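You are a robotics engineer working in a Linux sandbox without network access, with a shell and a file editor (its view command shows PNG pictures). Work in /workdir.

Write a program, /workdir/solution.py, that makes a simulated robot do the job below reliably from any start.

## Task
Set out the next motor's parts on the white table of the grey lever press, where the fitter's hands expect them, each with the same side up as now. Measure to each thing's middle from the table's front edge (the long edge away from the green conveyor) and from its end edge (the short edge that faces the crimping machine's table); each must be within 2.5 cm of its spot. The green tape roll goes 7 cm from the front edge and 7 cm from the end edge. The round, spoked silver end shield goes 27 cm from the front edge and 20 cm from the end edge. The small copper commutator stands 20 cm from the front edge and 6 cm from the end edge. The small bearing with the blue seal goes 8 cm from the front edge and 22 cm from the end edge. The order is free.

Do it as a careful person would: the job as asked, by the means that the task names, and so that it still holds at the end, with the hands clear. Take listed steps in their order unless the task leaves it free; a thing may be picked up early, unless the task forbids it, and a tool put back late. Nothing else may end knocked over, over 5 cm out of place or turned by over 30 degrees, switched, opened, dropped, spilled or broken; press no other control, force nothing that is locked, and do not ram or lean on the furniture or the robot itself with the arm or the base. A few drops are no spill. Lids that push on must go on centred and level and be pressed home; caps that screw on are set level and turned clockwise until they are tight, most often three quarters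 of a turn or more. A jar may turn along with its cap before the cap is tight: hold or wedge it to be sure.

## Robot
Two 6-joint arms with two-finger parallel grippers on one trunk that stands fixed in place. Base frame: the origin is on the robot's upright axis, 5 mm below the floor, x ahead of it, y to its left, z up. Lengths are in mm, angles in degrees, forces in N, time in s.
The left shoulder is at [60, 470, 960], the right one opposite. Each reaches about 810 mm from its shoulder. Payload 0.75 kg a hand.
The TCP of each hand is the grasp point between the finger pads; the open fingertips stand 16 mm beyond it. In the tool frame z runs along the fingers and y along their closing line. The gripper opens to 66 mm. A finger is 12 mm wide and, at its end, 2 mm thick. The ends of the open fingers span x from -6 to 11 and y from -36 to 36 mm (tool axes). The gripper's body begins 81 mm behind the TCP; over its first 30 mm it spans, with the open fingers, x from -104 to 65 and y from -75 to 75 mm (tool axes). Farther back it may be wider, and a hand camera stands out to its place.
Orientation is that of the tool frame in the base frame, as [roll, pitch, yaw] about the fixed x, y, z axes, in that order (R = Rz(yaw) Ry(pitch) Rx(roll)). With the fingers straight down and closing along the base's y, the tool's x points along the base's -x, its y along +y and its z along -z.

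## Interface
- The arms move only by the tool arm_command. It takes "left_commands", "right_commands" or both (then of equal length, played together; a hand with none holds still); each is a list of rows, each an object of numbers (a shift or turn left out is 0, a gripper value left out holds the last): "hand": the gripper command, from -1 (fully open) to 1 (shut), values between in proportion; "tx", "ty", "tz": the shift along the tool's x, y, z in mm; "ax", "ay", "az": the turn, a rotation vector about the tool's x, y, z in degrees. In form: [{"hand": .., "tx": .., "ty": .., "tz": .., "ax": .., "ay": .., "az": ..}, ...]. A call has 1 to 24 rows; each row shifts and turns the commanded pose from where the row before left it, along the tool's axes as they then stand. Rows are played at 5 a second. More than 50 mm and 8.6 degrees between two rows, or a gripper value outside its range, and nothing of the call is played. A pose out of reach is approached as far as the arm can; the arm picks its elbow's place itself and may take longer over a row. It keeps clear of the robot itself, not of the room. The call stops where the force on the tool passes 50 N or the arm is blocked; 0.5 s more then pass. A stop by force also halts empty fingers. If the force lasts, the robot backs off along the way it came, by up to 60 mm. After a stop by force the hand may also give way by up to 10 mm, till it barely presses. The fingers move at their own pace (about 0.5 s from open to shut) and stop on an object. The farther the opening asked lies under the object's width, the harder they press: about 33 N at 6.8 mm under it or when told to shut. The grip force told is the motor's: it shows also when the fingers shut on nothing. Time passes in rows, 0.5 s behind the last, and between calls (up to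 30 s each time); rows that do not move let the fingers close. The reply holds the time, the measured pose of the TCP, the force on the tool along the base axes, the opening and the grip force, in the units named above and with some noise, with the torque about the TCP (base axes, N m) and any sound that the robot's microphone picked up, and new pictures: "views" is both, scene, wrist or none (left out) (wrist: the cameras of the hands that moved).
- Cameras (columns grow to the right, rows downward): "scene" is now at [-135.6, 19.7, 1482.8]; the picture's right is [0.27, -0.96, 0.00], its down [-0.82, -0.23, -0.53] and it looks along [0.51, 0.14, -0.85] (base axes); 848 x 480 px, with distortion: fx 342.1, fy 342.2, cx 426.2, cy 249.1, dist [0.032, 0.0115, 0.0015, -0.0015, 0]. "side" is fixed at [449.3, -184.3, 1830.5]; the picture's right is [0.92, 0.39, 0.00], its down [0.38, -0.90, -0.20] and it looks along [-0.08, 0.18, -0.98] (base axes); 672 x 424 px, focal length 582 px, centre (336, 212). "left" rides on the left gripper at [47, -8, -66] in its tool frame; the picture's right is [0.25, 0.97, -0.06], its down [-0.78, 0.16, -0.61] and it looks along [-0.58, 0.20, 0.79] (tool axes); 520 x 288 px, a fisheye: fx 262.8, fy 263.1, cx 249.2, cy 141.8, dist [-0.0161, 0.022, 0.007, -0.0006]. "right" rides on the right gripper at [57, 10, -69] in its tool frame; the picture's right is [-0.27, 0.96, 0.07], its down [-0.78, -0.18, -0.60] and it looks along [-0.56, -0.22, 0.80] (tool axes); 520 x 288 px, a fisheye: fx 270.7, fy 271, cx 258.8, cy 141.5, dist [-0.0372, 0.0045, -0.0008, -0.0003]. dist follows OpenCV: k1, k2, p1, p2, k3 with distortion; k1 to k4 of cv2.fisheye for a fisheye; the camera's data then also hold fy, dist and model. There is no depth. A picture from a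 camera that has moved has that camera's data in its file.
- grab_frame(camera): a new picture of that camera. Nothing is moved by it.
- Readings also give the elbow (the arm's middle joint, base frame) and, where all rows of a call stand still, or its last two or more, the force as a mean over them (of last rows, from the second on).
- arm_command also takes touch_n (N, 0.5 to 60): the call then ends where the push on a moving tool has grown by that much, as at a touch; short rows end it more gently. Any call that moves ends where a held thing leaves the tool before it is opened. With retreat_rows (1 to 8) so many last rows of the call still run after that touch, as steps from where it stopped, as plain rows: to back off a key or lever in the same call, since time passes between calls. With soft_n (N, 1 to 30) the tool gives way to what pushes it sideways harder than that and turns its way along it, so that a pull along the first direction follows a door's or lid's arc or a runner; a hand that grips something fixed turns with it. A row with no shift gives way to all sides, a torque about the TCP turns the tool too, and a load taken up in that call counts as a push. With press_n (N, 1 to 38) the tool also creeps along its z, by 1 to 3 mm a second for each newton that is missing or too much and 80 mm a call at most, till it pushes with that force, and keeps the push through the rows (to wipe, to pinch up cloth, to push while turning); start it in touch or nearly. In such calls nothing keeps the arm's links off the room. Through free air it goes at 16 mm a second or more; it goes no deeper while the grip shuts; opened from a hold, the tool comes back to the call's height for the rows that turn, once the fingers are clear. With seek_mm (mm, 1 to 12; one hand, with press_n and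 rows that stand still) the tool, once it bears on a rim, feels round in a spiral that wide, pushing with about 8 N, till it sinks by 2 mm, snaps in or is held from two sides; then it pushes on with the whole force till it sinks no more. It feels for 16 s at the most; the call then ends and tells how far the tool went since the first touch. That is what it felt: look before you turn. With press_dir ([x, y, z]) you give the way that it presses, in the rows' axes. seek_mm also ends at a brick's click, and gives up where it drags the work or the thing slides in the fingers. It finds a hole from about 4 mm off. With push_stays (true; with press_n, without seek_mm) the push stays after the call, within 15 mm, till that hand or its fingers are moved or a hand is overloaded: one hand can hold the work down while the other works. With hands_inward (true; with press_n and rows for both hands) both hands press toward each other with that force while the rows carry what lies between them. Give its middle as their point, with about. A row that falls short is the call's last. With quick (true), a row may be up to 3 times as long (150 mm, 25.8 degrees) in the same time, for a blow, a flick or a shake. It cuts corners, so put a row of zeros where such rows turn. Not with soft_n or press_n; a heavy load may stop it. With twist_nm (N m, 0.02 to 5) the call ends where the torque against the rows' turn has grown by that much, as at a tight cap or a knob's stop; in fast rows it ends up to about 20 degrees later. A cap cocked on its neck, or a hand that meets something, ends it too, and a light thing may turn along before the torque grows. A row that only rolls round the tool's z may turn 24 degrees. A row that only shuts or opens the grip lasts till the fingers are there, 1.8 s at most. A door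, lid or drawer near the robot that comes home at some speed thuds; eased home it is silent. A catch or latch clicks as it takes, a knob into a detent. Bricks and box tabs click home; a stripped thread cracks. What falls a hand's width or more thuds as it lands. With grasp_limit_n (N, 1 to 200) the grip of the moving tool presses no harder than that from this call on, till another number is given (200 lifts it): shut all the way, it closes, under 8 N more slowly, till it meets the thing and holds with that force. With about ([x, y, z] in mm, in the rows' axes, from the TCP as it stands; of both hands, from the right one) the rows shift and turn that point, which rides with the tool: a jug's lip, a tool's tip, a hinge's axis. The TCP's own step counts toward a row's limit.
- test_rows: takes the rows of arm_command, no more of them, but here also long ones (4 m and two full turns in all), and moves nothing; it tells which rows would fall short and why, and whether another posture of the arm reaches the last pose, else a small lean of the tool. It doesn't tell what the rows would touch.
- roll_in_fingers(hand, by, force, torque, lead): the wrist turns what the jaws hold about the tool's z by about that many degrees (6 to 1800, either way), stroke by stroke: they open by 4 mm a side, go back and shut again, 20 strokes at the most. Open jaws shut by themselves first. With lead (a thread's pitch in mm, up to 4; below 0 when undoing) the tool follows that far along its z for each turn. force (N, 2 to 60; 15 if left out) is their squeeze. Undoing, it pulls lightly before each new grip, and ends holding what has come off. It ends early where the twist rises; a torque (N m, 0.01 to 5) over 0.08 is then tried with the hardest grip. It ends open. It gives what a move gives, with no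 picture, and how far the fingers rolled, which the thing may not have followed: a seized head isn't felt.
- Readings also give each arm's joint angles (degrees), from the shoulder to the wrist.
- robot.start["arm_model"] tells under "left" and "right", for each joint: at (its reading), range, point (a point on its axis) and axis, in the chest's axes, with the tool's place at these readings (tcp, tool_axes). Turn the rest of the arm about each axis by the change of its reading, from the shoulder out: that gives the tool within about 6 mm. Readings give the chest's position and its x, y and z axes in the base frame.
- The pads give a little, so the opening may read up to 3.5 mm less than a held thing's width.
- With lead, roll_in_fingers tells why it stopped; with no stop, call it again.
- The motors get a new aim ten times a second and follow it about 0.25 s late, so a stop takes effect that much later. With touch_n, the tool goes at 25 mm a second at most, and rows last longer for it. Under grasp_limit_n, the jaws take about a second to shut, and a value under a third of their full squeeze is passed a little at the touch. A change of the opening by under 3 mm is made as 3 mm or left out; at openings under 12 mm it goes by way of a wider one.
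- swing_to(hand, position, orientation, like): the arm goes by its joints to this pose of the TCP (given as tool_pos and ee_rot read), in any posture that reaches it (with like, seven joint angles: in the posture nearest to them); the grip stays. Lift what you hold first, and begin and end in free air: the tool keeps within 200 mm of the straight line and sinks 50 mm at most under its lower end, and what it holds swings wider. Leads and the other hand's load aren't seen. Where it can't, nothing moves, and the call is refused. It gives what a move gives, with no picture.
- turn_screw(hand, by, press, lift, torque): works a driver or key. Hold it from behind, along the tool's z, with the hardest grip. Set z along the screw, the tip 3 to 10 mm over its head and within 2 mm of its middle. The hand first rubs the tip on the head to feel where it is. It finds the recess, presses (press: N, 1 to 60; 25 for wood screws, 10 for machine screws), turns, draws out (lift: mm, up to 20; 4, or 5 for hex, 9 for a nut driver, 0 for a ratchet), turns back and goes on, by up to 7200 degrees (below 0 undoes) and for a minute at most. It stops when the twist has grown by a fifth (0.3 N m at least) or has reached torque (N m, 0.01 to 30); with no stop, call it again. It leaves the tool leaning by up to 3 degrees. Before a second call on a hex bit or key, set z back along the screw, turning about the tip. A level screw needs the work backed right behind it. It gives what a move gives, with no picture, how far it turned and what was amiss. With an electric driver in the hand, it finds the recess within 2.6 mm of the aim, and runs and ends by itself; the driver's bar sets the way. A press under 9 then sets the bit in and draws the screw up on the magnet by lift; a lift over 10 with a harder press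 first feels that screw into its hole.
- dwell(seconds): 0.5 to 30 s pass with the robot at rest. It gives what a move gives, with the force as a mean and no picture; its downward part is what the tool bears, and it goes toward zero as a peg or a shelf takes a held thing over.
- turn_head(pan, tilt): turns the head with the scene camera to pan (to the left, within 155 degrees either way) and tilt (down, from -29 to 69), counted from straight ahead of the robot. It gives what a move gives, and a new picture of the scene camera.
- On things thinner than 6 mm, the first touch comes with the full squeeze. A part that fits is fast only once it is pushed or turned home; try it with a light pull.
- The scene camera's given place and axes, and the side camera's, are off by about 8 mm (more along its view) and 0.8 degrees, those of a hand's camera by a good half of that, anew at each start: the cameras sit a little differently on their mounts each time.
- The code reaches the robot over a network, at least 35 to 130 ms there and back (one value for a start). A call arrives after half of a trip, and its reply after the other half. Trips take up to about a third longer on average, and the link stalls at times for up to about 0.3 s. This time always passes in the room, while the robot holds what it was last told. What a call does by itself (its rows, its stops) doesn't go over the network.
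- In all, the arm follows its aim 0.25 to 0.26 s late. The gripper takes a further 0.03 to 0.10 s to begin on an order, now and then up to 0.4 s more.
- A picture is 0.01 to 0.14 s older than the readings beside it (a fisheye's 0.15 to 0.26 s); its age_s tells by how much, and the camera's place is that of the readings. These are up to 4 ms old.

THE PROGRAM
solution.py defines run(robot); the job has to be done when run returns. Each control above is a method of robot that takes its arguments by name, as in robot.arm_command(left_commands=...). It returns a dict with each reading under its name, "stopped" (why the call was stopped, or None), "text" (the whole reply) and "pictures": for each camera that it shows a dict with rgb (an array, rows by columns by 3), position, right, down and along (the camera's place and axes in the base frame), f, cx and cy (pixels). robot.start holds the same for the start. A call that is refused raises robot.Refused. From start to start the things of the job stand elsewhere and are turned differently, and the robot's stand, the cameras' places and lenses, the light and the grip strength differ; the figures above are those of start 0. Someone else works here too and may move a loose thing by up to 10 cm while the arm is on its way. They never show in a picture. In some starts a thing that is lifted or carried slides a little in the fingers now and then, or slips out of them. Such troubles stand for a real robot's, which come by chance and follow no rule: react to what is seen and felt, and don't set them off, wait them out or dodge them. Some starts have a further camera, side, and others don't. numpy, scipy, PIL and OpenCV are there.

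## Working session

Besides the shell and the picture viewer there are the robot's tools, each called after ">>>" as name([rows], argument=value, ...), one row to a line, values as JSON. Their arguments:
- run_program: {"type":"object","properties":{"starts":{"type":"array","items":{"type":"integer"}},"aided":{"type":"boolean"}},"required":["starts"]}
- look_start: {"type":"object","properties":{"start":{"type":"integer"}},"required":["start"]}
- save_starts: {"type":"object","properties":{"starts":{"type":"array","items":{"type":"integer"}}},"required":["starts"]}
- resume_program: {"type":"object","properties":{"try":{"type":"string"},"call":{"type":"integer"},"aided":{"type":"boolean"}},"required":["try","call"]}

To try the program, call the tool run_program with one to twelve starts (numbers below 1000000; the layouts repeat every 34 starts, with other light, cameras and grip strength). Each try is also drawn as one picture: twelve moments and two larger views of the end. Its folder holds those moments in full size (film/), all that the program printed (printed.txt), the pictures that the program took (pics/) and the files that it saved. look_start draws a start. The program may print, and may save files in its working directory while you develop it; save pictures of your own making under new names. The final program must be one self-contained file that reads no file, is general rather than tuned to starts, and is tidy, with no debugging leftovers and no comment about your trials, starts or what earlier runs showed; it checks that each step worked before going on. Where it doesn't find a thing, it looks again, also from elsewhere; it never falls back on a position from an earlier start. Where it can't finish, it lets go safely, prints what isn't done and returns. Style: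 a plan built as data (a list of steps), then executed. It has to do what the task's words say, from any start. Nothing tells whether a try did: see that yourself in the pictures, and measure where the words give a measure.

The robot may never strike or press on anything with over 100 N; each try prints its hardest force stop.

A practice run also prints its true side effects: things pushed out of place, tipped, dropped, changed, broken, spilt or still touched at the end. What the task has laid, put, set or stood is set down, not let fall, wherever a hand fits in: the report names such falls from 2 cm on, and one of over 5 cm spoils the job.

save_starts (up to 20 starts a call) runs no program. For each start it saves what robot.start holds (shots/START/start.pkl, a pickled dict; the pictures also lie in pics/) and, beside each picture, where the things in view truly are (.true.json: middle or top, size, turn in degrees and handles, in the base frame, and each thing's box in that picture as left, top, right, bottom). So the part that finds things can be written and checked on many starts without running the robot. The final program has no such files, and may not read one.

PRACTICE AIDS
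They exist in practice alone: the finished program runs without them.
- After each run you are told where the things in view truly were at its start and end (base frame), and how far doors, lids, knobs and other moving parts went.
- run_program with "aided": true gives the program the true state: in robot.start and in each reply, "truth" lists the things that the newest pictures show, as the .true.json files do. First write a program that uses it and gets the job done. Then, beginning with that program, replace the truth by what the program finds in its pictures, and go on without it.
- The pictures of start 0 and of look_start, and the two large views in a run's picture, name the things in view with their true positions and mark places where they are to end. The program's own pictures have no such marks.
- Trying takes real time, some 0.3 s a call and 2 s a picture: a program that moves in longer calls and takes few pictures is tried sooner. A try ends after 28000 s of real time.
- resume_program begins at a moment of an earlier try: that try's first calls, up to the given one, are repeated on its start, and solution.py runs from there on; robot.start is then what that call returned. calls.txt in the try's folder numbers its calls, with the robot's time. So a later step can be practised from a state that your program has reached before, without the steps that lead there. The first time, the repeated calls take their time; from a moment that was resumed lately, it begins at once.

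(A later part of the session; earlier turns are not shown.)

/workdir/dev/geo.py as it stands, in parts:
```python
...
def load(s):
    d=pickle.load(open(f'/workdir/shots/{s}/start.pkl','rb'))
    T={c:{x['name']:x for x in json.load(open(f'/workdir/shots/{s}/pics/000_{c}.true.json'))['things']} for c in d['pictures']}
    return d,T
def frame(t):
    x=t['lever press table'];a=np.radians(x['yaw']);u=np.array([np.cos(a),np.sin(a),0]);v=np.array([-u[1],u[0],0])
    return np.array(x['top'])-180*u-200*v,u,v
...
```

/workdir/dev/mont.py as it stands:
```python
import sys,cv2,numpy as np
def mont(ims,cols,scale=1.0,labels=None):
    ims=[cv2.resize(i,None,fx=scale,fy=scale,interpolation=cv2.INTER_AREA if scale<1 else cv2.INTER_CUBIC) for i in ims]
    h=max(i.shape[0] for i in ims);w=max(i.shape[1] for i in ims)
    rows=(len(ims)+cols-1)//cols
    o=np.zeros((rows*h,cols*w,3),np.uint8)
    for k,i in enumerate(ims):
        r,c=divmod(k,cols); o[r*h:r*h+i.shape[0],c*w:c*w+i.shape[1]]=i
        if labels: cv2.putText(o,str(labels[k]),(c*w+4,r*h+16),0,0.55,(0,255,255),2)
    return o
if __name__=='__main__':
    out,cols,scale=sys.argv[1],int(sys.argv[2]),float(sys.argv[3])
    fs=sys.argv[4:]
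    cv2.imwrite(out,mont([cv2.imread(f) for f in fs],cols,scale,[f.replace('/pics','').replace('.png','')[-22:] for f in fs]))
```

```bash
cd /workdir && cat > dev/a3.py <<'E'
import sys; sys.path.insert(0,'dev')
from geo import *
G={'insulating tape':(70,70),'shield with bearing':(200,270),'copper commutator':(60,200),'blue-sealed bearing':(220,80)}
S={'L':np.array([60,470]),'R':np.array([60,-470])}
for s in range(20):
    d,T=load(s); t={}
    for c in T: t.update(T[c])
    C,u,v=frame(t); o=[]
    for n,g in G.items():
        p=np.array(t[n]['centre'][:2]);q=(C+g[0]*u+g[1]*v)[:2]
        o.append(n[:4]+' '+' '.join(f"{h}{np.linalg.norm(p-S[h]):4.0f}>{np.linalg.norm(q-S[h]):4.0f}" for h in S))
    print(f'{s:2}',' | '.join(o))
m=d['arm_model']['left'];P=np.array(m['point']);print(np.linalg.norm(P[3]-P[1]),np.linalg.norm(P[5]-P[3]),np.linalg.norm(m['tcp']-P[5]),m['at'],np.linalg.norm(P[5]-P[1]))
E
python3 dev/a3.py; python3 - <<'E'
import cv2
a=cv2.imread('/workdir/shots/4/pics/000_side.png')[0:170,300:510]
b=cv2.imread('/workdir/shots/5/pics/000_scene.png')[130:300,50:260]
c=cv2.imread('/workdir/shots/0/pics/000_scene.png')[0:170,0:210]
d=cv2.imread('/workdir/shots/5/pics/000_side.png')[160:330,100:310]
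e=cv2.imread('/workdir/shots/14/pics/000_side.png')[254:424,250:460]
f=cv2.imread('/workdir/shots/13/pics/000_side.png')[0:170,220:430]
import sys; sys.path.insert(0,'/workdir/dev')
from mont import mont
cv2.imwrite('/workdir/dev/m1.png',mont([a,b,c,d,e,f],3,2.6))
E
```

```text
 0 insu L 611> 565 R 800> 563 | shie L 774> 680 R 657> 759 | copp L 659> 537 R 575> 694 | blue L 593> 709 R 682> 572
 1 insu L 672> 564 R 822> 578 | shie L 721> 702 R 668> 761 | copp L 637> 553 R 648> 707 | blue L 611> 712 R 733> 571
 2 insu L 526> 561 R 848> 566 | shie L 700> 670 R 684> 765 | copp L 640> 529 R 583> 697 | blue L 581> 704 R 719> 579
 3 insu L 672> 594 R 707> 497 | shie L 839> 717 R 498> 675 | copp L 692> 573 R 424> 625 | blue L 617> 740 R 554> 485
 4 insu L 618> 563 R 618> 536 | shie L 796> 693 R 586> 711 | copp L 747> 546 R 489> 664 | blue L 693> 710 R 604> 521
 5 insu L 840> 730 R 528> 314 | shie L 918> 924 R 350> 417 | copp L 930> 767 R 242> 416 | blue L 818> 877 R 393> 231
 6 insu L 511> 522 R 810> 617 | shie L 747> 665 R 671> 797 | copp L 615> 514 R 600> 746 | blue L 657> 670 R 702> 607
 7 insu L 615> 541 R 800> 616 | shie L 765> 666 R 661> 813 | copp L 627> 520 R 586> 746 | blue L 559> 687 R 682> 626
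 8 insu L 293> 344 R 940> 744 | shie L 522> 398 R 885> 973 | copp L 387> 272 R 824> 868 | blue L 351> 466 R 863> 804
 9 insu L 499> 503 R 793> 619 | shie L 706> 621 R 709> 813 | copp L 665> 476 R 622> 749 | blue L 541> 647 R 707> 625
10 insu L 546> 578 R 713> 551 | shie L 727> 702 R 656> 740 | copp L 670> 557 R 543> 680 | blue L 618> 724 R 697> 551
11 insu L 664> 562 R 806> 597 | shie L 797> 691 R 653> 792 | copp L 695> 544 R 587> 727 | blue L 631> 709 R 673> 604
12 insu L 207> 291 R 835> 752 | shie L 430> 334 R 833> 980 | copp L 330> 209 R 798> 877 | blue L 284> 405 R 841> 809
13 insu L 653> 606 R 745> 502 | shie L 821> 728 R 559> 685 | copp L 625> 584 R 555> 630 | blue L 692> 752 R 577> 496
14 insu L 880> 753 R 560> 319 | shie L 969> 941 R 373> 450 | copp L 818> 785 R 280> 432 | blue L 836> 901 R 433> 260
15 insu L 617> 555 R 819> 596 | shie L 743> 668 R 633> 800 | copp L 654> 526 R 549> 727 | blue L 546> 699 R 660> 614
16 insu L 613> 604 R 733> 500 | shie L 806> 723 R 568> 685 | copp L 676> 580 R 536> 629 | blue L 642> 750 R 595> 496
17 insu L 381> 315 R 984> 773 | shie L 504> 373 R 935>1005 | copp L 492> 244 R 829> 896 | blue L 392> 437 R 911> 838
18 insu L 646> 453 R 841> 628 | shie L 698> 604 R 637> 780 | copp L 586> 451 R 629> 751 | blue L 502> 602 R 698> 589
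19 insu L 615> 575 R 713> 523 | shie L 787> 693 R 572> 708 | copp L 675> 549 R 497> 652 | blue L 674> 720 R 606> 518
305.8598698750786 300.0358311935426 199.72385936587548 [59.93, 12.46, 0.0, 73.04, -0.04, 95.38, 59.86] 519.8403216373274
```

View /workdir/dev/m1.png

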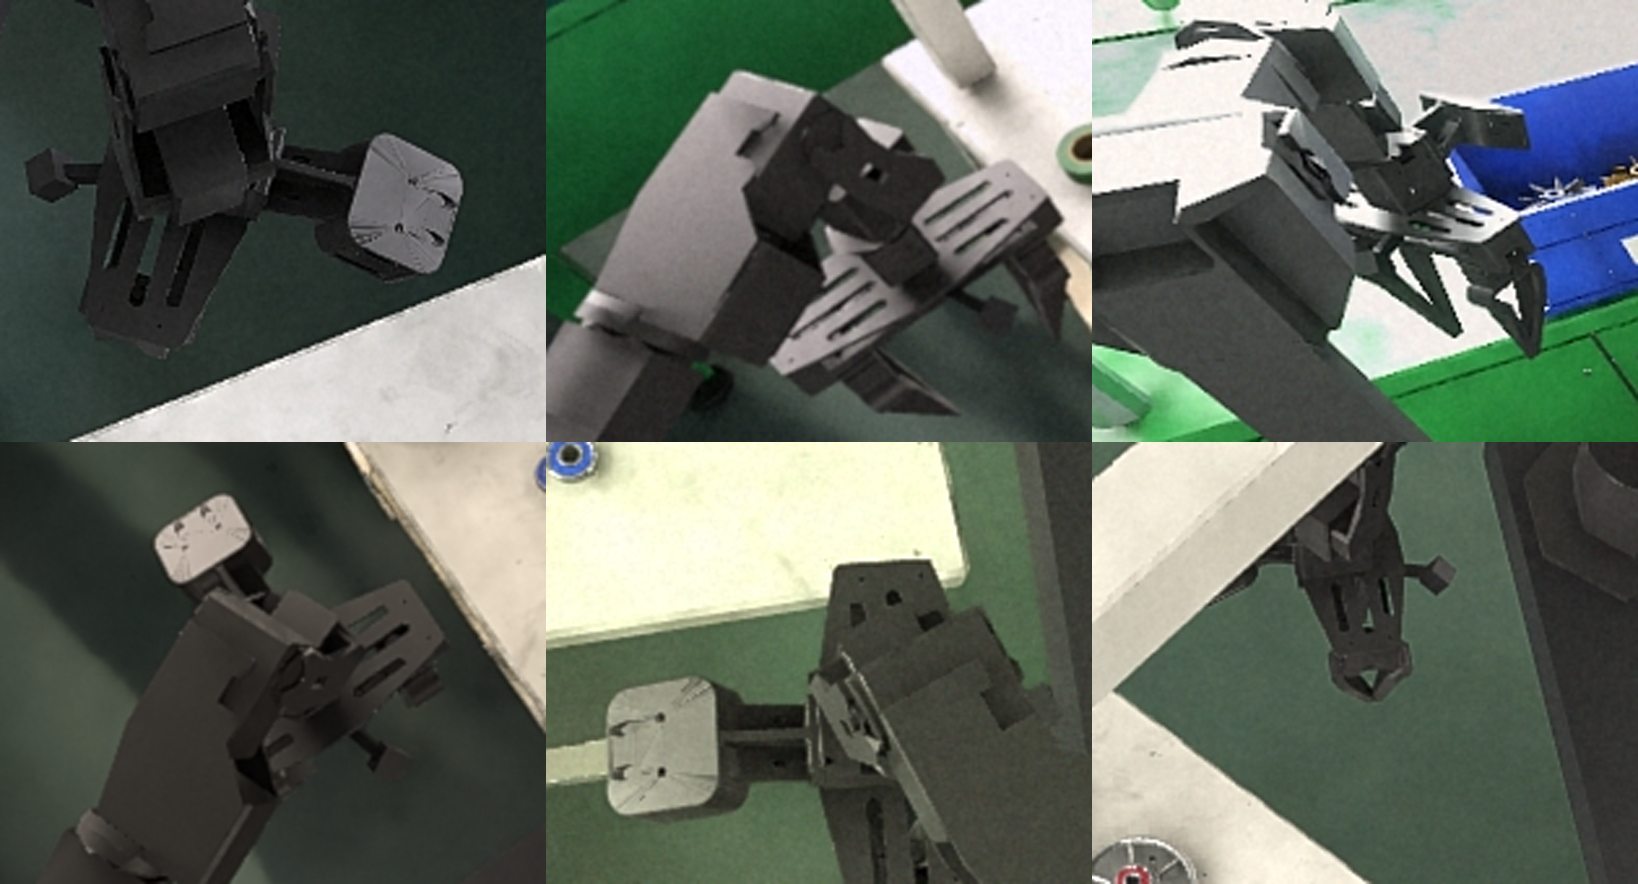

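```bash
cd /workdir && cat > dev/kin.py <<'E'
import numpy as np, pickle, time
from scipy.spatial.transform import Rotation as Rot
def rv(v): return Rot.from_rotvec(np.radians(v)).as_matrix()
class Kin:
    def __init__(s,start,h):
        m=start['arm_model'][h]; k=[0,1,3,4,5,6]
        s.q0=np.array(m['at'])[k]; s.lim=np.array(m['range'])[k]
        s.P=np.array(m['point'])[k]+start['chest position']; s.A=np.array(m['axis'])[k]
        s.A/=np.linalg.norm(s.A,axis=1,keepdims=True)
        s.tcp=np.array(m['tcp'])+start['chest position']
        s.R0=Rot.from_matrix(np.array(m['tool_axes']).T).as_matrix()
    def fk(s,q,full=False):
        R=np.eye(3);t=np.zeros(3);P=[];A=[]
        for i in range(6):
            P.append(R@s.P[i]+t);A.append(R@s.A[i])
            r=rv(s.A[i]*(q[i]-s.q0[i])); t=t+R@(s.P[i]-r@s.P[i]); R=R@r
        if full: return R@s.tcp+t,R@s.R0,np.array(P),np.array(A)
        return R@s.tcp+t,R@s.R0
    def ik(s,p,R,q):
        q=np.array(q,float)
        for _ in range(80):
            p1,R1,P,A=s.fk(q,True)
            e=np.r_[p-p1,200*Rot.from_matrix(R@R1.T).as_rotvec()]
            if np.linalg.norm(e)<0.05: return q
            J=np.vstack([np.cross(A,p1-P).T,200*A.T])
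            d=np.degrees(np.linalg.solve(J.T@J+25*np.eye(6),J.T@e))
            q=q+d/max(1,abs(d).max()/15)
        return None
def orient(az,tilt):
    "camera side (tool x) toward azimuth az; fingers lean toward az by tilt"
    a=np.radians(az);t=np.radians(tilt);f=np.array([np.cos(a),np.sin(a),0]);up=np.array([0,0,1.])
    z=f*np.sin(t)-up*np.cos(t);x=f*np.cos(t)+up*np.sin(t)
    return np.c_[x,np.cross(z,x),z]
E
cat > dev/explib.py <<'E'
LOG=[]
class Arm:
    def __init__(s,robot,h):
        s.r=robot;s.h=h;s.k=Kin(robot.start,h);s.take(robot.start)
    def take(s,r):
        h=s.h;s.last=r;s.p=np.array(r[h+'_tool_pos']);s.R=Rot.from_euler('xyz',r[h+'_ee_rot'],degrees=True).as_matrix()
        s.q=np.array(r[h+'_joint angles'])[[0,1,3,4,5,6]];s.F=np.array(r[h+'_wrist_force']);s.w=r[h+'_width']
    def play(s,rows,tag='',**kw):
        for i in range(0,len(rows),24):
            r=s.r.arm_command(**{s.h+'_commands':rows[i:i+24]},**kw);s.take(r);LOG.append((tag,s.h,rows[i:i+24],r))
            if r['stopped']: print('STOP',r['stopped']);break
        return r
    def rows(s,poses):
        out=[]
        for (p0,R0),(p1,R1) in zip(poses,poses[1:]):
            t=R0.T@(p1-p0);a=np.degrees(Rot.from_matrix(R0.T@R1).as_rotvec())
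            out.append(dict(zip(['tx','ty','tz','ax','ay','az'],map(float,np.r_[t,a]))))
        return out
    def report(s,tag,p,R):
        print(f"{tag:10} t={s.last['time']:.1f} p={s.p} err={(s.p-p).round(1)} rot={np.degrees(Rot.from_matrix(s.R@R.T).as_rotvec()).round(1)} F={s.F} w={s.w} q={s.q}")
    def joint(s,q,tag='joint'):
        n=2
        while True:
            poses=[s.k.fk(s.q+(q-s.q)*f) for f in np.linspace(0,1,n+1)]
            rows=s.rows(poses)
            if all(np.linalg.norm([r['tx'],r['ty'],r['tz']])<35 and np.linalg.norm([r['ax'],r['ay'],r['az']])<8 for r in rows):break
            n+=1
        s.play(rows,tag);s.report(tag,*poses[-1])
    def line(s,p,R=None,step=25,tag='line',**kw):
        R=s.R if R is None else R;p=np.array(p,float)
        w=Rot.from_matrix(R@s.R.T).as_rotvec()
        n=int(max(np.linalg.norm(p-s.p)/step,np.degrees(np.linalg.norm(w))/7))+1
        poses=[(s.p+(p-s.p)*f,Rot.from_rotvec(w*f).as_matrix()@s.R) for f in np.linspace(0,1,n+1)]
        s.play(s.rows(poses),tag,**kw);s.report(tag,p,R)
    def grip(s,w,**kw):
        s.play([{'hand':float(np.clip(1-2*w/66,-1,1))}],'grip',**kw);print('grip',w,s.w,s.last[s.h+'_grasp_force'],s.p,s.F)
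    def snap(s,tag,cam=None):
        r=s.r.grab_frame(camera=cam or s.h);LOG.append((tag,s.h,None,r));return r
def dump(): pickle.dump(LOG,open('log.pkl','wb'))
E
cat > dev/e1.py <<'E'
def run(robot):
    try: go(robot)
    finally: dump()
def go(robot):
    import os; print(os.getcwd(), os.cpu_count())
    np.set_printoptions(suppress=True,linewidth=200)
    LOG.append(('start',None,None,robot.start))
    T={x['name']:x for x in robot.start['truth']}
    a=Arm(robot,'right'); S=a.k.P[1]
    zt=T['lever press table']['top'][2]
    for pt in [(0,15),(-30,20)]:
        LOG.append(('head',None,None,robot.turn_head(pan=pt[0],tilt=pt[1])))
    for w in (66,40,20,0):
        a.grip(w); r=a.snap(f'w{w}')
    print(r['text'], list(r))
    a.grip(66)
    def pose(xy,h,tilt,off=25):
        az=np.degrees(np.arctan2(*(xy[:2]-S[:2])[::-1]))+off
        return np.array([xy[0],xy[1],zt+h]),orient(az,tilt)
    c=np.array(T['copper commutator']['centre'])
    p,R=pose(c,200,20)
    q=a.q.copy();q[5]=150;q=a.k.ik(p,R,q);print(q)
    a.joint(q);a.snap('c200')
    LOG.append(('head',None,None,robot.turn_head(pan=0,tilt=48)))
    for h in (120,80,55):
        a.line(*pose(c,h,20),tag=f'c{h}');a.snap(f'c{h}')
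    for i in range(3): a.line(*pose(c,55,20),tag='again')
    for d in ([3,0,0],[3,0,0],[3,0,0],[-3,0,0],[-3,0,0],[-3,0,0],[0,3,0],[0,3,0],[0,3,0],[0,-3,0],[0,-3,0],[0,-3,0],[0,0,3],[0,0,3],[0,0,3],[0,0,3],[0,0,3],[0,0,-3],[0,0,-3],[0,0,-3],[0,0,-3]):
        a.line(a.p+d,tag=str(d))
    a.line(*pose(c,120,20))
    c=np.array(T['shield with bearing']['centre'])
    for h in (130,90,65):
        a.line(*pose(c,h,30),tag=f's{h}');a.snap(f's{h}')
    a.snap('side','side');a.snap('scene','scene')
    a.line(*pose(c,120,30))
    c=np.array(T['blue-sealed bearing']['centre'])
    for h in (100,55):
        a.line(*pose(c,h,35),tag=f'b{h}');a.snap(f'b{h}')
    c=np.array([380,0,0.])
    a.line(*pose(c,100,20));a.snap('corner')
    a.line(*pose(c,40,20))
    for i in range(14):
        a.line(a.p+[0,0,-3],tag='down')
        if a.F[2]>20:break
    a.snap('touch');a.snap('side','side')
    for i in range(8): a.line(a.p+[0,0,3],tag='up')
    a.line(*pose(c,70,20));a.line(*pose(c,40,20))
    a.line(*pose(c,5,20),step=3,touch_n=4,tag='touch4');print(a.last['text'])
    a.line(a.p,tag='stay')
    a.line(*pose(c,100,20))
E
cat dev/kin.py dev/explib.py dev/e1.py > solution.py
```

```text
(no output)
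```

>>> run_program(starts=[0], aided=true)

```text
start 0: the program ran to its end; ended at 72 s after 90 calls; force stops 0; side effects: none; picture: runs/003_start0/film.png
truly, at the start (base frame, mm): insulating tape middle [576.0, 142.0, 795.0], turned 104.0 degrees; lever press table top [541.0, 22.0, 785.0], turned -42.0 degrees; shield with bearing middle [595.0, -89.0, 795.0], turned -37.0 degrees; copper commutator middle [458.0, -55.0, 796.0], turned -132.0 degrees; blue-sealed bearing middle [489.0, 60.0, 790.0], turned 135.0 degrees; press-fit bearing middle [595.0, -89.0, 810.0], slid to 0.0 (shut 0.0, open 9.0); lever press ram middle [754.0, -145.0, 1050.0], slid to -0.0 (shut 0.0, open 60.0)
truly, at the end (base frame, mm): insulating tape middle [576.0, 142.0, 795.0], turned 104.0 degrees; lever press table top [541.0, 22.0, 785.0], turned -42.0 degrees; shield with bearing middle [595.0, -89.0, 795.0], turned -37.0 degrees; copper commutator middle [420.0, -18.0, 796.0], turned -132.0 degrees; blue-sealed bearing middle [489.0, 60.0, 790.0], turned 135.0 degrees; press-fit bearing middle [595.0, -89.0, 810.0], slid to 0.0 (shut 0.0, open 9.0); lever press ram middle [754.0, -145.0, 1050.0], slid to -0.0 (shut 0.0, open 60.0)
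truly, parts that move: press-fit bearing slides from 0 (shut) to 9 (open) mm: 0 at the start, 0 to 0 on the way, 0 at the end; lever press ram slides from 0 (shut) to 60 (open) mm: -0 at the start, -0 to -0 on the way, -0 at the end; lever press lever turns from 0 (shut) to 100 (open) degrees: -0 at the start, -0 to -0 on the way, -0 at the end
 0.2  0.1] F=[-2.6 -4.2  8.6] w=65.9 q=[ 52.6  40.1  77.9  14.   41.7 141.9]
up         t=64.7 p=[383.2   5.7 826.7] err=[-0.6 -0.5 -2.9] rot=[-0.3  0.2 -0.1] F=[-3.  -5.6  7.6] w=65.9 q=[ 52.6  40.1  77.7  13.9  42.2 142.1]
up         t=65.5 p=[382.8   5.2 826.7] err=[-0.4 -0.5 -3. ] rot=[-0.2  0.1  0. ] F=[-2.  -1.8  7.6] w=65.9 q=[ 52.6  40.1  77.7  13.8  42.4 142.1]
up         t=66.3 p=[382.2   4.  826.9] err=[-0.6 -1.2 -2.8] rot=[-0.3  0.2  0.1] F=[-1.2 -2.2  5.6] w=65.9 q=[ 52.6  40.   77.7  13.8  42.8 142.2]
up         t=67.1 p=[381.2   2.8 827.1] err=[-1.  -1.2 -2.8] rot=[-0.3  0.3 -0.1] F=[-2.6 -3.8  3.6] w=65.9 q=[ 52.6  40.   77.7  13.7  43.3 142.4]
line       t=68.0 p=[374.9  -6.8 832.4] err=[ -5.1  -6.8 -22.6] rot=[-2.3  1.9 -0.6] F=[-3.6 -4.8 -7.2] w=65.9 q=[ 52.5  39.8  75.7  12.1  50.2 146.1]
line       t=68.9 p=[383.4   2.7 836.2] err=[ 3.4  2.7 11.2] rot=[ 0.5 -0.8 -0.2] F=[ 7.3  8.7 -1.2] w=65.9 q=[ 52.5  39.8  75.6  12.3  46.5 144.7]
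STOP stopped in row 3 (right hand): the force on the tool changed by as much as was asked; the commanded pose now lies on the row's line, as far along as the tool got
touch4     t=70.1 p=[383.9   3.9 835.8] err=[ 3.9  3.9 45.8] rot=[ 1.  -1.  -0.3] F=[ 5.2  7.  -0.9] w=65.9 q=[ 52.5  39.8  75.9  12.7  45.8 144.4]
time: 70.1
left_tool_pos: [318.1, 724.7, 1001.6]
left_ee_rot: [-178.6, -1.4, -180.0]
left_wrist_force: [0.7, -0.9, 0.8]
left_ft_torque: [-0.05, 0.13, 0.01]
left_width: 65.9
left_grasp_force: 0.0
left_joint angles: [-44.6, 2.9, 0.0, 97.7, 0.0, 81.4, -44.7]
left_elbow: [113.0, 523.0, 1256.9]
right_tool_pos: [383.9, 3.9, 835.8]
right_ee_rot: [179.1, -21.1, 80.8]
right_wrist_force: [5.2, 7.0, -0.9]
right_ft_torque: [-0.08, 0.02, 0.04]
right_width: 65.9
right_grasp_force: 0.0
right_joint angles: [52.5, 39.8, 0.0, 75.9, 12.7, 45.8, 144.4]
right_elbow: [204.8, -281.1, 1152.0]
right joints allow a turn about the tool's z of: [30.0, -320.0]
chest position: [-0.1, 0.1, 960.0]
chest axes: [[1.0, 0.0, 0.0], [0.0, 1.0, 0.0], [0.0, 0.0, 1.0]]
head pan, tilt: [-0.1, 47.9]
stopped in row 3 (right hand): the force on the tool changed by as much as was asked; the commanded pose now lies on the row's line, as far along as the tool got
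stay       t=70.9 p=[383.9   3.9 835.8] err=[0. 0. 0.] rot=[0. 0. 0.] F=[ 5.7  7.5 -1.3] w=65.9 q=[ 52.5  39.8  75.9  12.7  45.8 144.4]
line       t=71.9 p=[376.7  -3.  869.1] err=[ -3.3  -3.  -15.9] rot=[-0.7  1.1  0.5] F=[-2.5 -2.6 -8.4] w=65.9 q=[ 52.4  36.7  74.2  12.4  53.3 145.2]
```

```bash
cd /workdir && ls runs/003_start0 runs/003_start0/pics | tr '\n' ' '; grep -v '^left\|^right\|^chest' runs/003_start0/printed.txt | cut -c1-170 | sed 's/w=6[56].. //' | head -72
```

```text
runs/003_start0: calls.txt film film.png log.pkl pics printed.txt solution.py  runs/003_start0/pics: 000_left.json 000_left.png 000_right.json 000_right.png 000_scene.json 000_scene.png 000_side.json 000_side.png 001_scene.json 001_scene.png 002_scene.json 002_scene.png 004_right.json 004_right.png 006_right.json 006_right.png 008_right.json 008_right.png 010_right.json 010_right.png 014_right.json 014_right.png 015_scene.json 015_scene.png 017_right.json 017_right.png 019_right.json 019_right.png 021_right.json 021_right.png 052_right.json 052_right.png 055_right.json 055_right.png 057_right.json 057_right.png 058_side.json 058_side.png 059_scene.json 059_scene.png 062_right.json 062_right.png 064_right.json 064_right.png 067_right.json 067_right.png 085_right.json 085_right.png 086_side.json 086_side.png /workdir/runs/003_start0 2
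grip 66 65.9 0.0 [ 329.6 -128.   991.1] [0.  0.4 0.8]
grip 40 40.0 0.1 [ 329.6 -127.7  991.1] [4.4 6.  3.6]
grip 20 20.2 0.0 [ 329.6 -127.3  991.1] [5.3 5.4 3.3]
grip 0 0.0 26.0 [ 328.9 -127.9  991. ] [-5.9 -6.9 -4.5]
taken ['stopped', 'text', 'taken', 'truth', 'pictures']
grip 66 65.9 0.0 [ 329.  -127.2  991. ] [4.6 6.  3. ]
[ 42.96277699  33.14280748  57.98296047   9.85451841  71.30793648 150.01446179]
joint      t=12.1 p=[454.8 -56.8 987.6] err=[-3.2 -1.8  2.6] rot=[-0.1  0.1  0.7] F=[-17.5 -16.7  -5.2] q=[ 43.   32.5  58.6  10.   71.6 149.4]
c120       t=15.0 p=[462.1 -51.3 913.8] err=[4.1 3.7 8.8] rot=[ 0.6 -0.8 -0.3] F=[3.1 3.6 6.4] q=[ 43.1  35.8  67.4  10.6  58.4 147.9]
c80        t=16.1 p=[458.3 -55.  863.8] err=[ 0.3  0.  -1.2] rot=[ 0.1  0.1 -0.2] F=[4.1 3.3 5.8] q=[ 42.9  38.4  72.5  12.   51.8 146. ]
c55        t=16.9 p=[456.4 -56.5 840.5] err=[-1.6 -1.5  0.5] rot=[-0.1  0.2 -0.2] F=[0.7 0.4 4.3] q=[ 43.   40.1  74.   12.4  49.  145.2]
again      t=17.8 p=[457.1 -56.5 838. ] err=[-0.9 -1.5 -2. ] rot=[-0.2  0.1  0.2] F=[-1.3 -0.5  4.1] q=[ 43.   40.4  74.   12.4  48.7 144.8]
again      t=18.6 p=[456.9 -56.  835.4] err=[-1.1 -1.  -4.6] rot=[-0.2  0.4  0.3] F=[-15.5 -12.8   1.7] q=[ 42.9  40.8  73.9  12.7  48.7 144.4]
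again      t=19.4 p=[458.5 -55.3 837.5] err=[ 0.5 -0.3 -2.5] rot=[-0.1  0.2 -0.1] F=[-13.8 -13.9  -1. ] q=[ 42.9  40.8  73.3  12.5  49.  145. ]
[3, 0, 0]  t=20.2 p=[460.6 -53.8 839.3] err=[-0.9  1.5  1.8] rot=[ 0.2 -0.2 -0. ] F=[-16.2 -14.8   1.4] q=[ 42.8  41.   72.6  12.5  49.3 145. ]
[3, 0, 0]  t=21.0 p=[463.5 -53.4 839.3] err=[-0.1  0.4  0. ] rot=[ 0.   0.  -0.1] F=[-17.6 -14.8   1.1] q=[ 42.7  41.4  71.8  12.5  49.6 145. ]
[3, 0, 0]  t=21.8 p=[466.1 -52.7 839.3] err=[-0.4  0.7  0. ] rot=[0.  0.1 0. ] F=[-17.1 -15.2  -0.7] q=[ 42.5  42.   70.9  12.5  50.1 145. ]
[-3, 0, 0] t=22.5 p=[466.2 -52.6 839.3] err=[3.1 0.1 0. ] rot=[0. 0. 0.] F=[ 0.3 -0.2  2.7] q=[ 42.5  42.   70.8  12.5  50.1 145. ]
[-3, 0, 0] t=23.3 p=[464.8 -52.  837.8] err=[ 1.6  0.6 -1.5] rot=[-0.  -0.1  0.1] F=[8.4 7.4 2.7] q=[ 42.7  42.   71.1  12.5  49.8 145. ]
[-3, 0, 0] t=24.1 p=[460.7 -52.7 832.7] err=[-1.1 -0.7 -5.1] rot=[-0.3  0.4  0. ] F=[11.   9.5  0.8] q=[ 42.9  42.   72.1  12.5  49.3 145.1]
[0, 3, 0]  t=24.9 p=[460.  -52.7 831.9] err=[-0.7 -3.  -0.8] rot=[-0.1  0.  -0.1] F=[-5.  -4.5 -0.9] q=[ 43.   42.   72.2  12.4  49.2 145.3]
[0, 3, 0]  t=25.7 p=[459.7 -49.2 835. ] err=[-0.3  0.5  3.1] rot=[ 0.2 -0.3 -0.1] F=[-14.2 -13.6  -0.1] q=[ 43.3  42.   71.6  12.2  49.4 145.8]
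[0, 3, 0]  t=26.5 p=[460.1 -46.2 838.7] err=[0.4 0.  3.7] rot=[ 0.3 -0.2  0.1] F=[-16.1 -15.9   0.9] q=[ 43.5  42.   70.9  12.1  49.8 146.2]
[0, -3, 0] t=27.3 p=[460.1 -46.2 838.7] err=[0. 3. 0.] rot=[0. 0. 0.] F=[-3.8 -2.9  2.5] q=[ 43.5  42.   70.9  12.1  49.8 146.1]
[0, -3, 0] t=28.1 p=[459.4 -48.5 835.6] err=[-0.7  0.7 -3.1] rot=[-0.3  0.1  0.1] F=[9.  8.2 2.1] q=[ 43.4  42.   71.5  12.1  49.5 145.8]
[0, -3, 0] t=28.9 p=[458.8 -53.  831. ] err=[-0.6 -1.5 -4.6] rot=[-0.4  0.4  0. ] F=[11.7 12.8 -0.3] q=[ 43.1  42.   72.3  12.3  49.3 145.4]
[0, 0, 3]  t=29.6 p=[458.8 -53.  830.9] err=[ 0.   0.  -3.1] rot=[0. 0. 0.] F=[ 5.3  6.  -2.7] q=[ 43.1  42.   72.4  12.3  49.3 145.4]
[0, 0, 3]  t=30.4 p=[457.9 -53.7 830.6] err=[-0.9 -0.7 -3.3] rot=[-0.2  0.3  0.1] F=[ 4.5  4.9 -3.9] q=[ 43.1  42.   72.4  12.3  49.5 145.4]
[0, 0, 3]  t=31.2 p=[457.1 -54.3 830.3] err=[-0.8 -0.6 -3.3] rot=[-0.1  0.2  0.1] F=[ 7.   6.2 -6.2] q=[ 43.1  42.   72.4  12.3  49.9 145.4]
[0, 0, 3]  t=32.0 p=[455.5 -55.5 829.9] err=[-1.6 -1.2 -3.4] rot=[-0.4  0.4 -0. ] F=[ 2.   2.3 -8.3] q=[ 43.1  42.   72.4  12.2  50.5 145.5]
[0, 0, 3]  t=32.8 p=[455.  -56.5 830.1] err=[-0.5 -1.  -2.8] rot=[-0.2  0.3 -0. ] F=[-1.6 -1.6 -8.8] q=[ 43.1  41.9  72.4  12.1  50.8 145.7]
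[0, 0, -3] t=33.6 p=[455.1 -56.4 830.1] err=[0.1 0.1 3. ] rot=[-0.  -0.1 -0. ] F=[-0.3 -0.7 -6.2] q=[ 43.1  41.9  72.4  12.1  50.8 145.7]
[0, 0, -3] t=34.4 p=[456.  -55.7 830.6] err=[0.9 0.7 3.5] rot=[ 0.2 -0.3 -0.1] F=[ 4.5  4.2 -4.3] q=[ 43.1  41.9  72.4  12.1  50.4 145.7]
[0, 0, -3] t=35.3 p=[456.7 -55.1 831.3] err=[0.7 0.6 3.7] rot=[ 0.2 -0.2 -0. ] F=[-6.5 -6.9 -3.8] q=[ 43.1  41.9  72.2  12.1  50.4 145.7]
[0, 0, -3] t=36.0 p=[458.1 -53.8 831.7] err=[1.4 1.3 3.4] rot=[ 0.3 -0.4 -0.1] F=[ 1.8  0.5 -2.1] q=[ 43.1  41.9  72.2  12.1  49.8 145.7]
line       t=37.2 p=[455.6 -57.  892.4] err=[ -2.4  -2.  -12.6] rot=[-0.5  0.6 -0.1] F=[-1.8 -1.3 -7.7] q=[ 43.   36.4  70.1  11.1  57.  147.3]
s130       t=39.0 p=[596.6 -86.8 939.8] err=[ 1.6  2.2 24.8] rot=[ 1.2 -1.4  0.4] F=[-27.5 -15.7  -4.2] q=[ 31.1  48.9  41.6  16.6  62.  145.8]
s90        t=40.3 p=[598.1 -88.5 879.8] err=[3.1 0.5 4.8] rot=[ 0.9 -0.5 -0.2] F=[5.3 3.2 5.7] q=[ 31.   51.5  47.9  18.   54.3 143.6]
s65        t=41.4 p=[596.1 -90.2 850.5] err=[ 1.1 -1.2  0.5] rot=[-0.2  0.1 -0.4] F=[6.7 3.1 5.7] q=[ 31.1  53.3  49.8  17.8  51.6 143.1]
line       t=42.9 p=[586.4 -93.2 870.5] err=[ -8.6  -4.2 -34.5] rot=[-1.6  2.6  0.1] F=[-3.  -2.3 -7.9] q=[ 31.3  51.6  48.3  16.8  57.5 144.9]
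b100       t=45.2 p=[494.6  61.8 913.9] err=[ 5.6  1.8 28.9] rot=[ 0.7 -2.2  0.3] F=[-23.9 -23.3  -2.9] q=[ 46.2  54.9  36.8  19.   56.7 143.2]
b55        t=46.4 p=[492.2  62.5 847. ] err=[3.2 2.5 7. ] rot=[ 0.4 -0.7 -0.2] F=[4.  4.1 4.7] q=[ 46.3  58.5  42.4  21.8  49.  140.3]
line       t=48.3 p=[378.7  -0.3 860.9] err=[ -1.3  -0.3 -24.1] rot=[-1.   1.1  0.2] F=[12.3 18.  -3.9] q=[ 52.5  38.1  73.3  12.1  53.  145.7]
line       t=49.4 p=[381.    1.5 847.8] err=[ 1.   1.5 22.8] rot=[ 1.1 -1.1  0. ] F=[4.6 4.7 4.8] q=[ 52.5  38.   76.8  12.7  46.5 144.3]
down       t=50.2 p=[381.1   1.6 845.2] err=[0.1 0.1 0.4] rot=[ 0.1 -0.   0. ] F=[3.4 4.5 6.1] q=[ 52.5  38.2  77.   12.8  46.  144.1]
down       t=51.0 p=[381.1   1.6 841.6] err=[ 0.   0.  -0.6] rot=[-0.1  0.1  0. ] F=[2.9 2.6 5.4] q=[ 52.5  38.6  77.   12.9  45.7 144. ]
down       t=51.8 p=[380.8   1.4 838.7] err=[-0.3 -0.2  0.1] rot=[ 0.1 -0.1  0.1] F=[2.2 5.1 6.1] q=[ 52.5  38.8  77.3  13.   45.2 143.8]
down       t=52.5 p=[380.6   1.  836.2] err=[-0.2 -0.4  0.5] rot=[0. 0. 0.] F=[2.9 4.4 5.1] q=[ 52.6  38.9  77.6  13.2  44.7 143.7]
down       t=53.3 p=[380.8   1.5 833. ] err=[ 0.2  0.5 -0.2] rot=[ 0.   0.  -0.1] F=[3.  3.1 5.6] q=[ 52.6  39.3  77.6  13.2  44.4 143.7]
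down       t=54.1 p=[380.5   1.2 830.3] err=[-0.3 -0.3  0.3] rot=[-0.  -0.   0.1] F=[3.8 4.  6.1] q=[ 52.6  39.5  77.9  13.4  44.  143.4]
down       t=54.9 p=[380.7   1.5 827.5] err=[0.2 0.3 0.2] rot=[ 0.1 -0.   0.1] F=[-0.8 -0.6  6.2] q=[ 52.6  39.8  77.9  13.5  43.6 143.2]
down       t=55.7 p=[381.3   2.5 827.1] err=[0.6 1.  2.6] rot=[ 0.3 -0.2  0. ] F=[0.5 1.6 6.7] q=[ 52.6  39.8  77.9  13.6  43.3 143. ]
down       t=56.5 p=[381.9   3.6 827.2] err=[0.6 1.1 3.1] rot=[ 0.3 -0.2  0. ] F=[2.9 4.3 9.1] q=[ 52.6  39.9  77.9  13.7  42.8 142.8]
down       t=57.3 p=[382.6   4.5 827. ] err=[0.7 0.9 2.8] rot=[ 0.3 -0.2  0. ] F=[ 3.4  2.8 11. ] q=[ 52.6  40.   77.9  13.8  42.4 142.6]
down       t=58.2 p=[383.4   5.6 826.8] err=[0.8 1.1 2.8] rot=[ 0.4 -0.2  0. ] F=[ 4.   4.4 12.5] q=[ 52.6  40.1  77.9  13.9  41.9 142.5]
down       t=59.0 p=[384.2   6.3 826.8] err=[0.8 0.7 3. ] rot=[ 0.2 -0.2 -0.1] F=[ 4.2  4.9 13.7] q=[ 52.6  40.1  77.9  14.   41.6 142.4]
down       t=59.8 p=[384.7   7.4 826.4] err=[0.5 1.1 2.6] rot=[ 0.3 -0.2  0. ] F=[ 3.5  3.7 15.3] q=[ 52.6  40.1  77.9  14.1  41.1 142.3]
down       t=60.5 p=[385.4   8.4 826.2] err=[0.7 1.  2.8] rot=[ 0.4 -0.2  0.1] F=[ 5.4  7.  16.9] q=[ 52.6  40.2  78.   14.2  40.7 142. ]
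up         t=61.5 p=[385.4   8.4 826.2] err=[ 0.  0. -3.] rot=[0. 0. 0.] F=[-2.8 -3.6 13.9] q=[ 52.6  40.2  78.   14.2  40.6 142. ]
up         t=62.3 p=[385.3   8.2 826.2] err=[-0.1 -0.2 -3. ] rot=[-0.1 -0.1  0.2] F=[ 0.7  2.1 11.8] q=[ 52.6  40.2  78.   14.2  40.7 141.8]
up         t=63.1 p=[384.3   7.  826.5] err=[-1.  -1.2 -2.7] rot=[-0.4  0.2  0.2] F=[-6.1 -7.2 10.9] q=[ 52.6  40.2  77.9  14.1  41.3 141.8]
up         t=63.9 p=[383.8   6.2 826.6] err=[-0.5 -0.8 -2.9] rot=[-0.3  0.2  0.1] F=[-2.6 -4.2  8.6] q=[ 52.6  40.1  77.9  14.   41.7 141.9]
up         t=64.7 p=[383.2   5.7 826.7] err=[-0.6 -0.5 -2.9] rot=[-0.3  0.2 -0.1] F=[-3.  -5.6  7.6] q=[ 52.6  40.1  77.7  13.9  42.2 142.1]
up         t=65.5 p=[382.8   5.2 826.7] err=[-0.4 -0.5 -3. ] rot=[-0.2  0.1  0. ] F=[-2.  -1.8  7.6] q=[ 52.6  40.1  77.7  13.8  42.4 142.1]
up         t=66.3 p=[382.2   4.  826.9] err=[-0.6 -1.2 -2.8] rot=[-0.3  0.2  0.1] F=[-1.2 -2.2  5.6] q=[ 52.6  40.   77.7  13.8  42.8 142.2]
up         t=67.1 p=[381.2   2.8 827.1] err=[-1.  -1.2 -2.8] rot=[-0.3  0.3 -0.1] F=[-2.6 -3.8  3.6] q=[ 52.6  40.   77.7  13.7  43.3 142.4]
line       t=68.0 p=[374.9  -6.8 832.4] err=[ -5.1  -6.8 -22.6] rot=[-2.3  1.9 -0.6] F=[-3.6 -4.8 -7.2] q=[ 52.5  39.8  75.7  12.1  50.2 146.1]
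line       t=68.9 p=[383.4   2.7 836.2] err=[ 3.4  2.7 11.2] rot=[ 0.5 -0.8 -0.2] F=[ 7.3  8.7 -1.2] q=[ 52.5  39.8  75.6  12.3  46.5 144.7]
STOP stopped in row 3 (right hand): the force on the tool changed by as much as was asked; the commanded pose now lies on the row's line, as far along as the tool got
touch4     t=70.1 p=[383.9   3.9 835.8] err=[ 3.9  3.9 45.8] rot=[ 1.  -1.  -0.3] F=[ 5.2  7.  -0.9] q=[ 52.5  39.8  75.9  12.7  45.8 144.4]
time: 70.1
```

```bash
cd /workdir && P=runs/003_start0/pics; python3 dev/mont.py dev/m1.png 4 0.92 $(ls $P/*_right.png | tail -15); python3 dev/mont.py dev/m2.png 2 1 $P/001_scene.png $P/002_scene.png $P/059_scene.png $P/086_side.png
```

```text
(no output)
```

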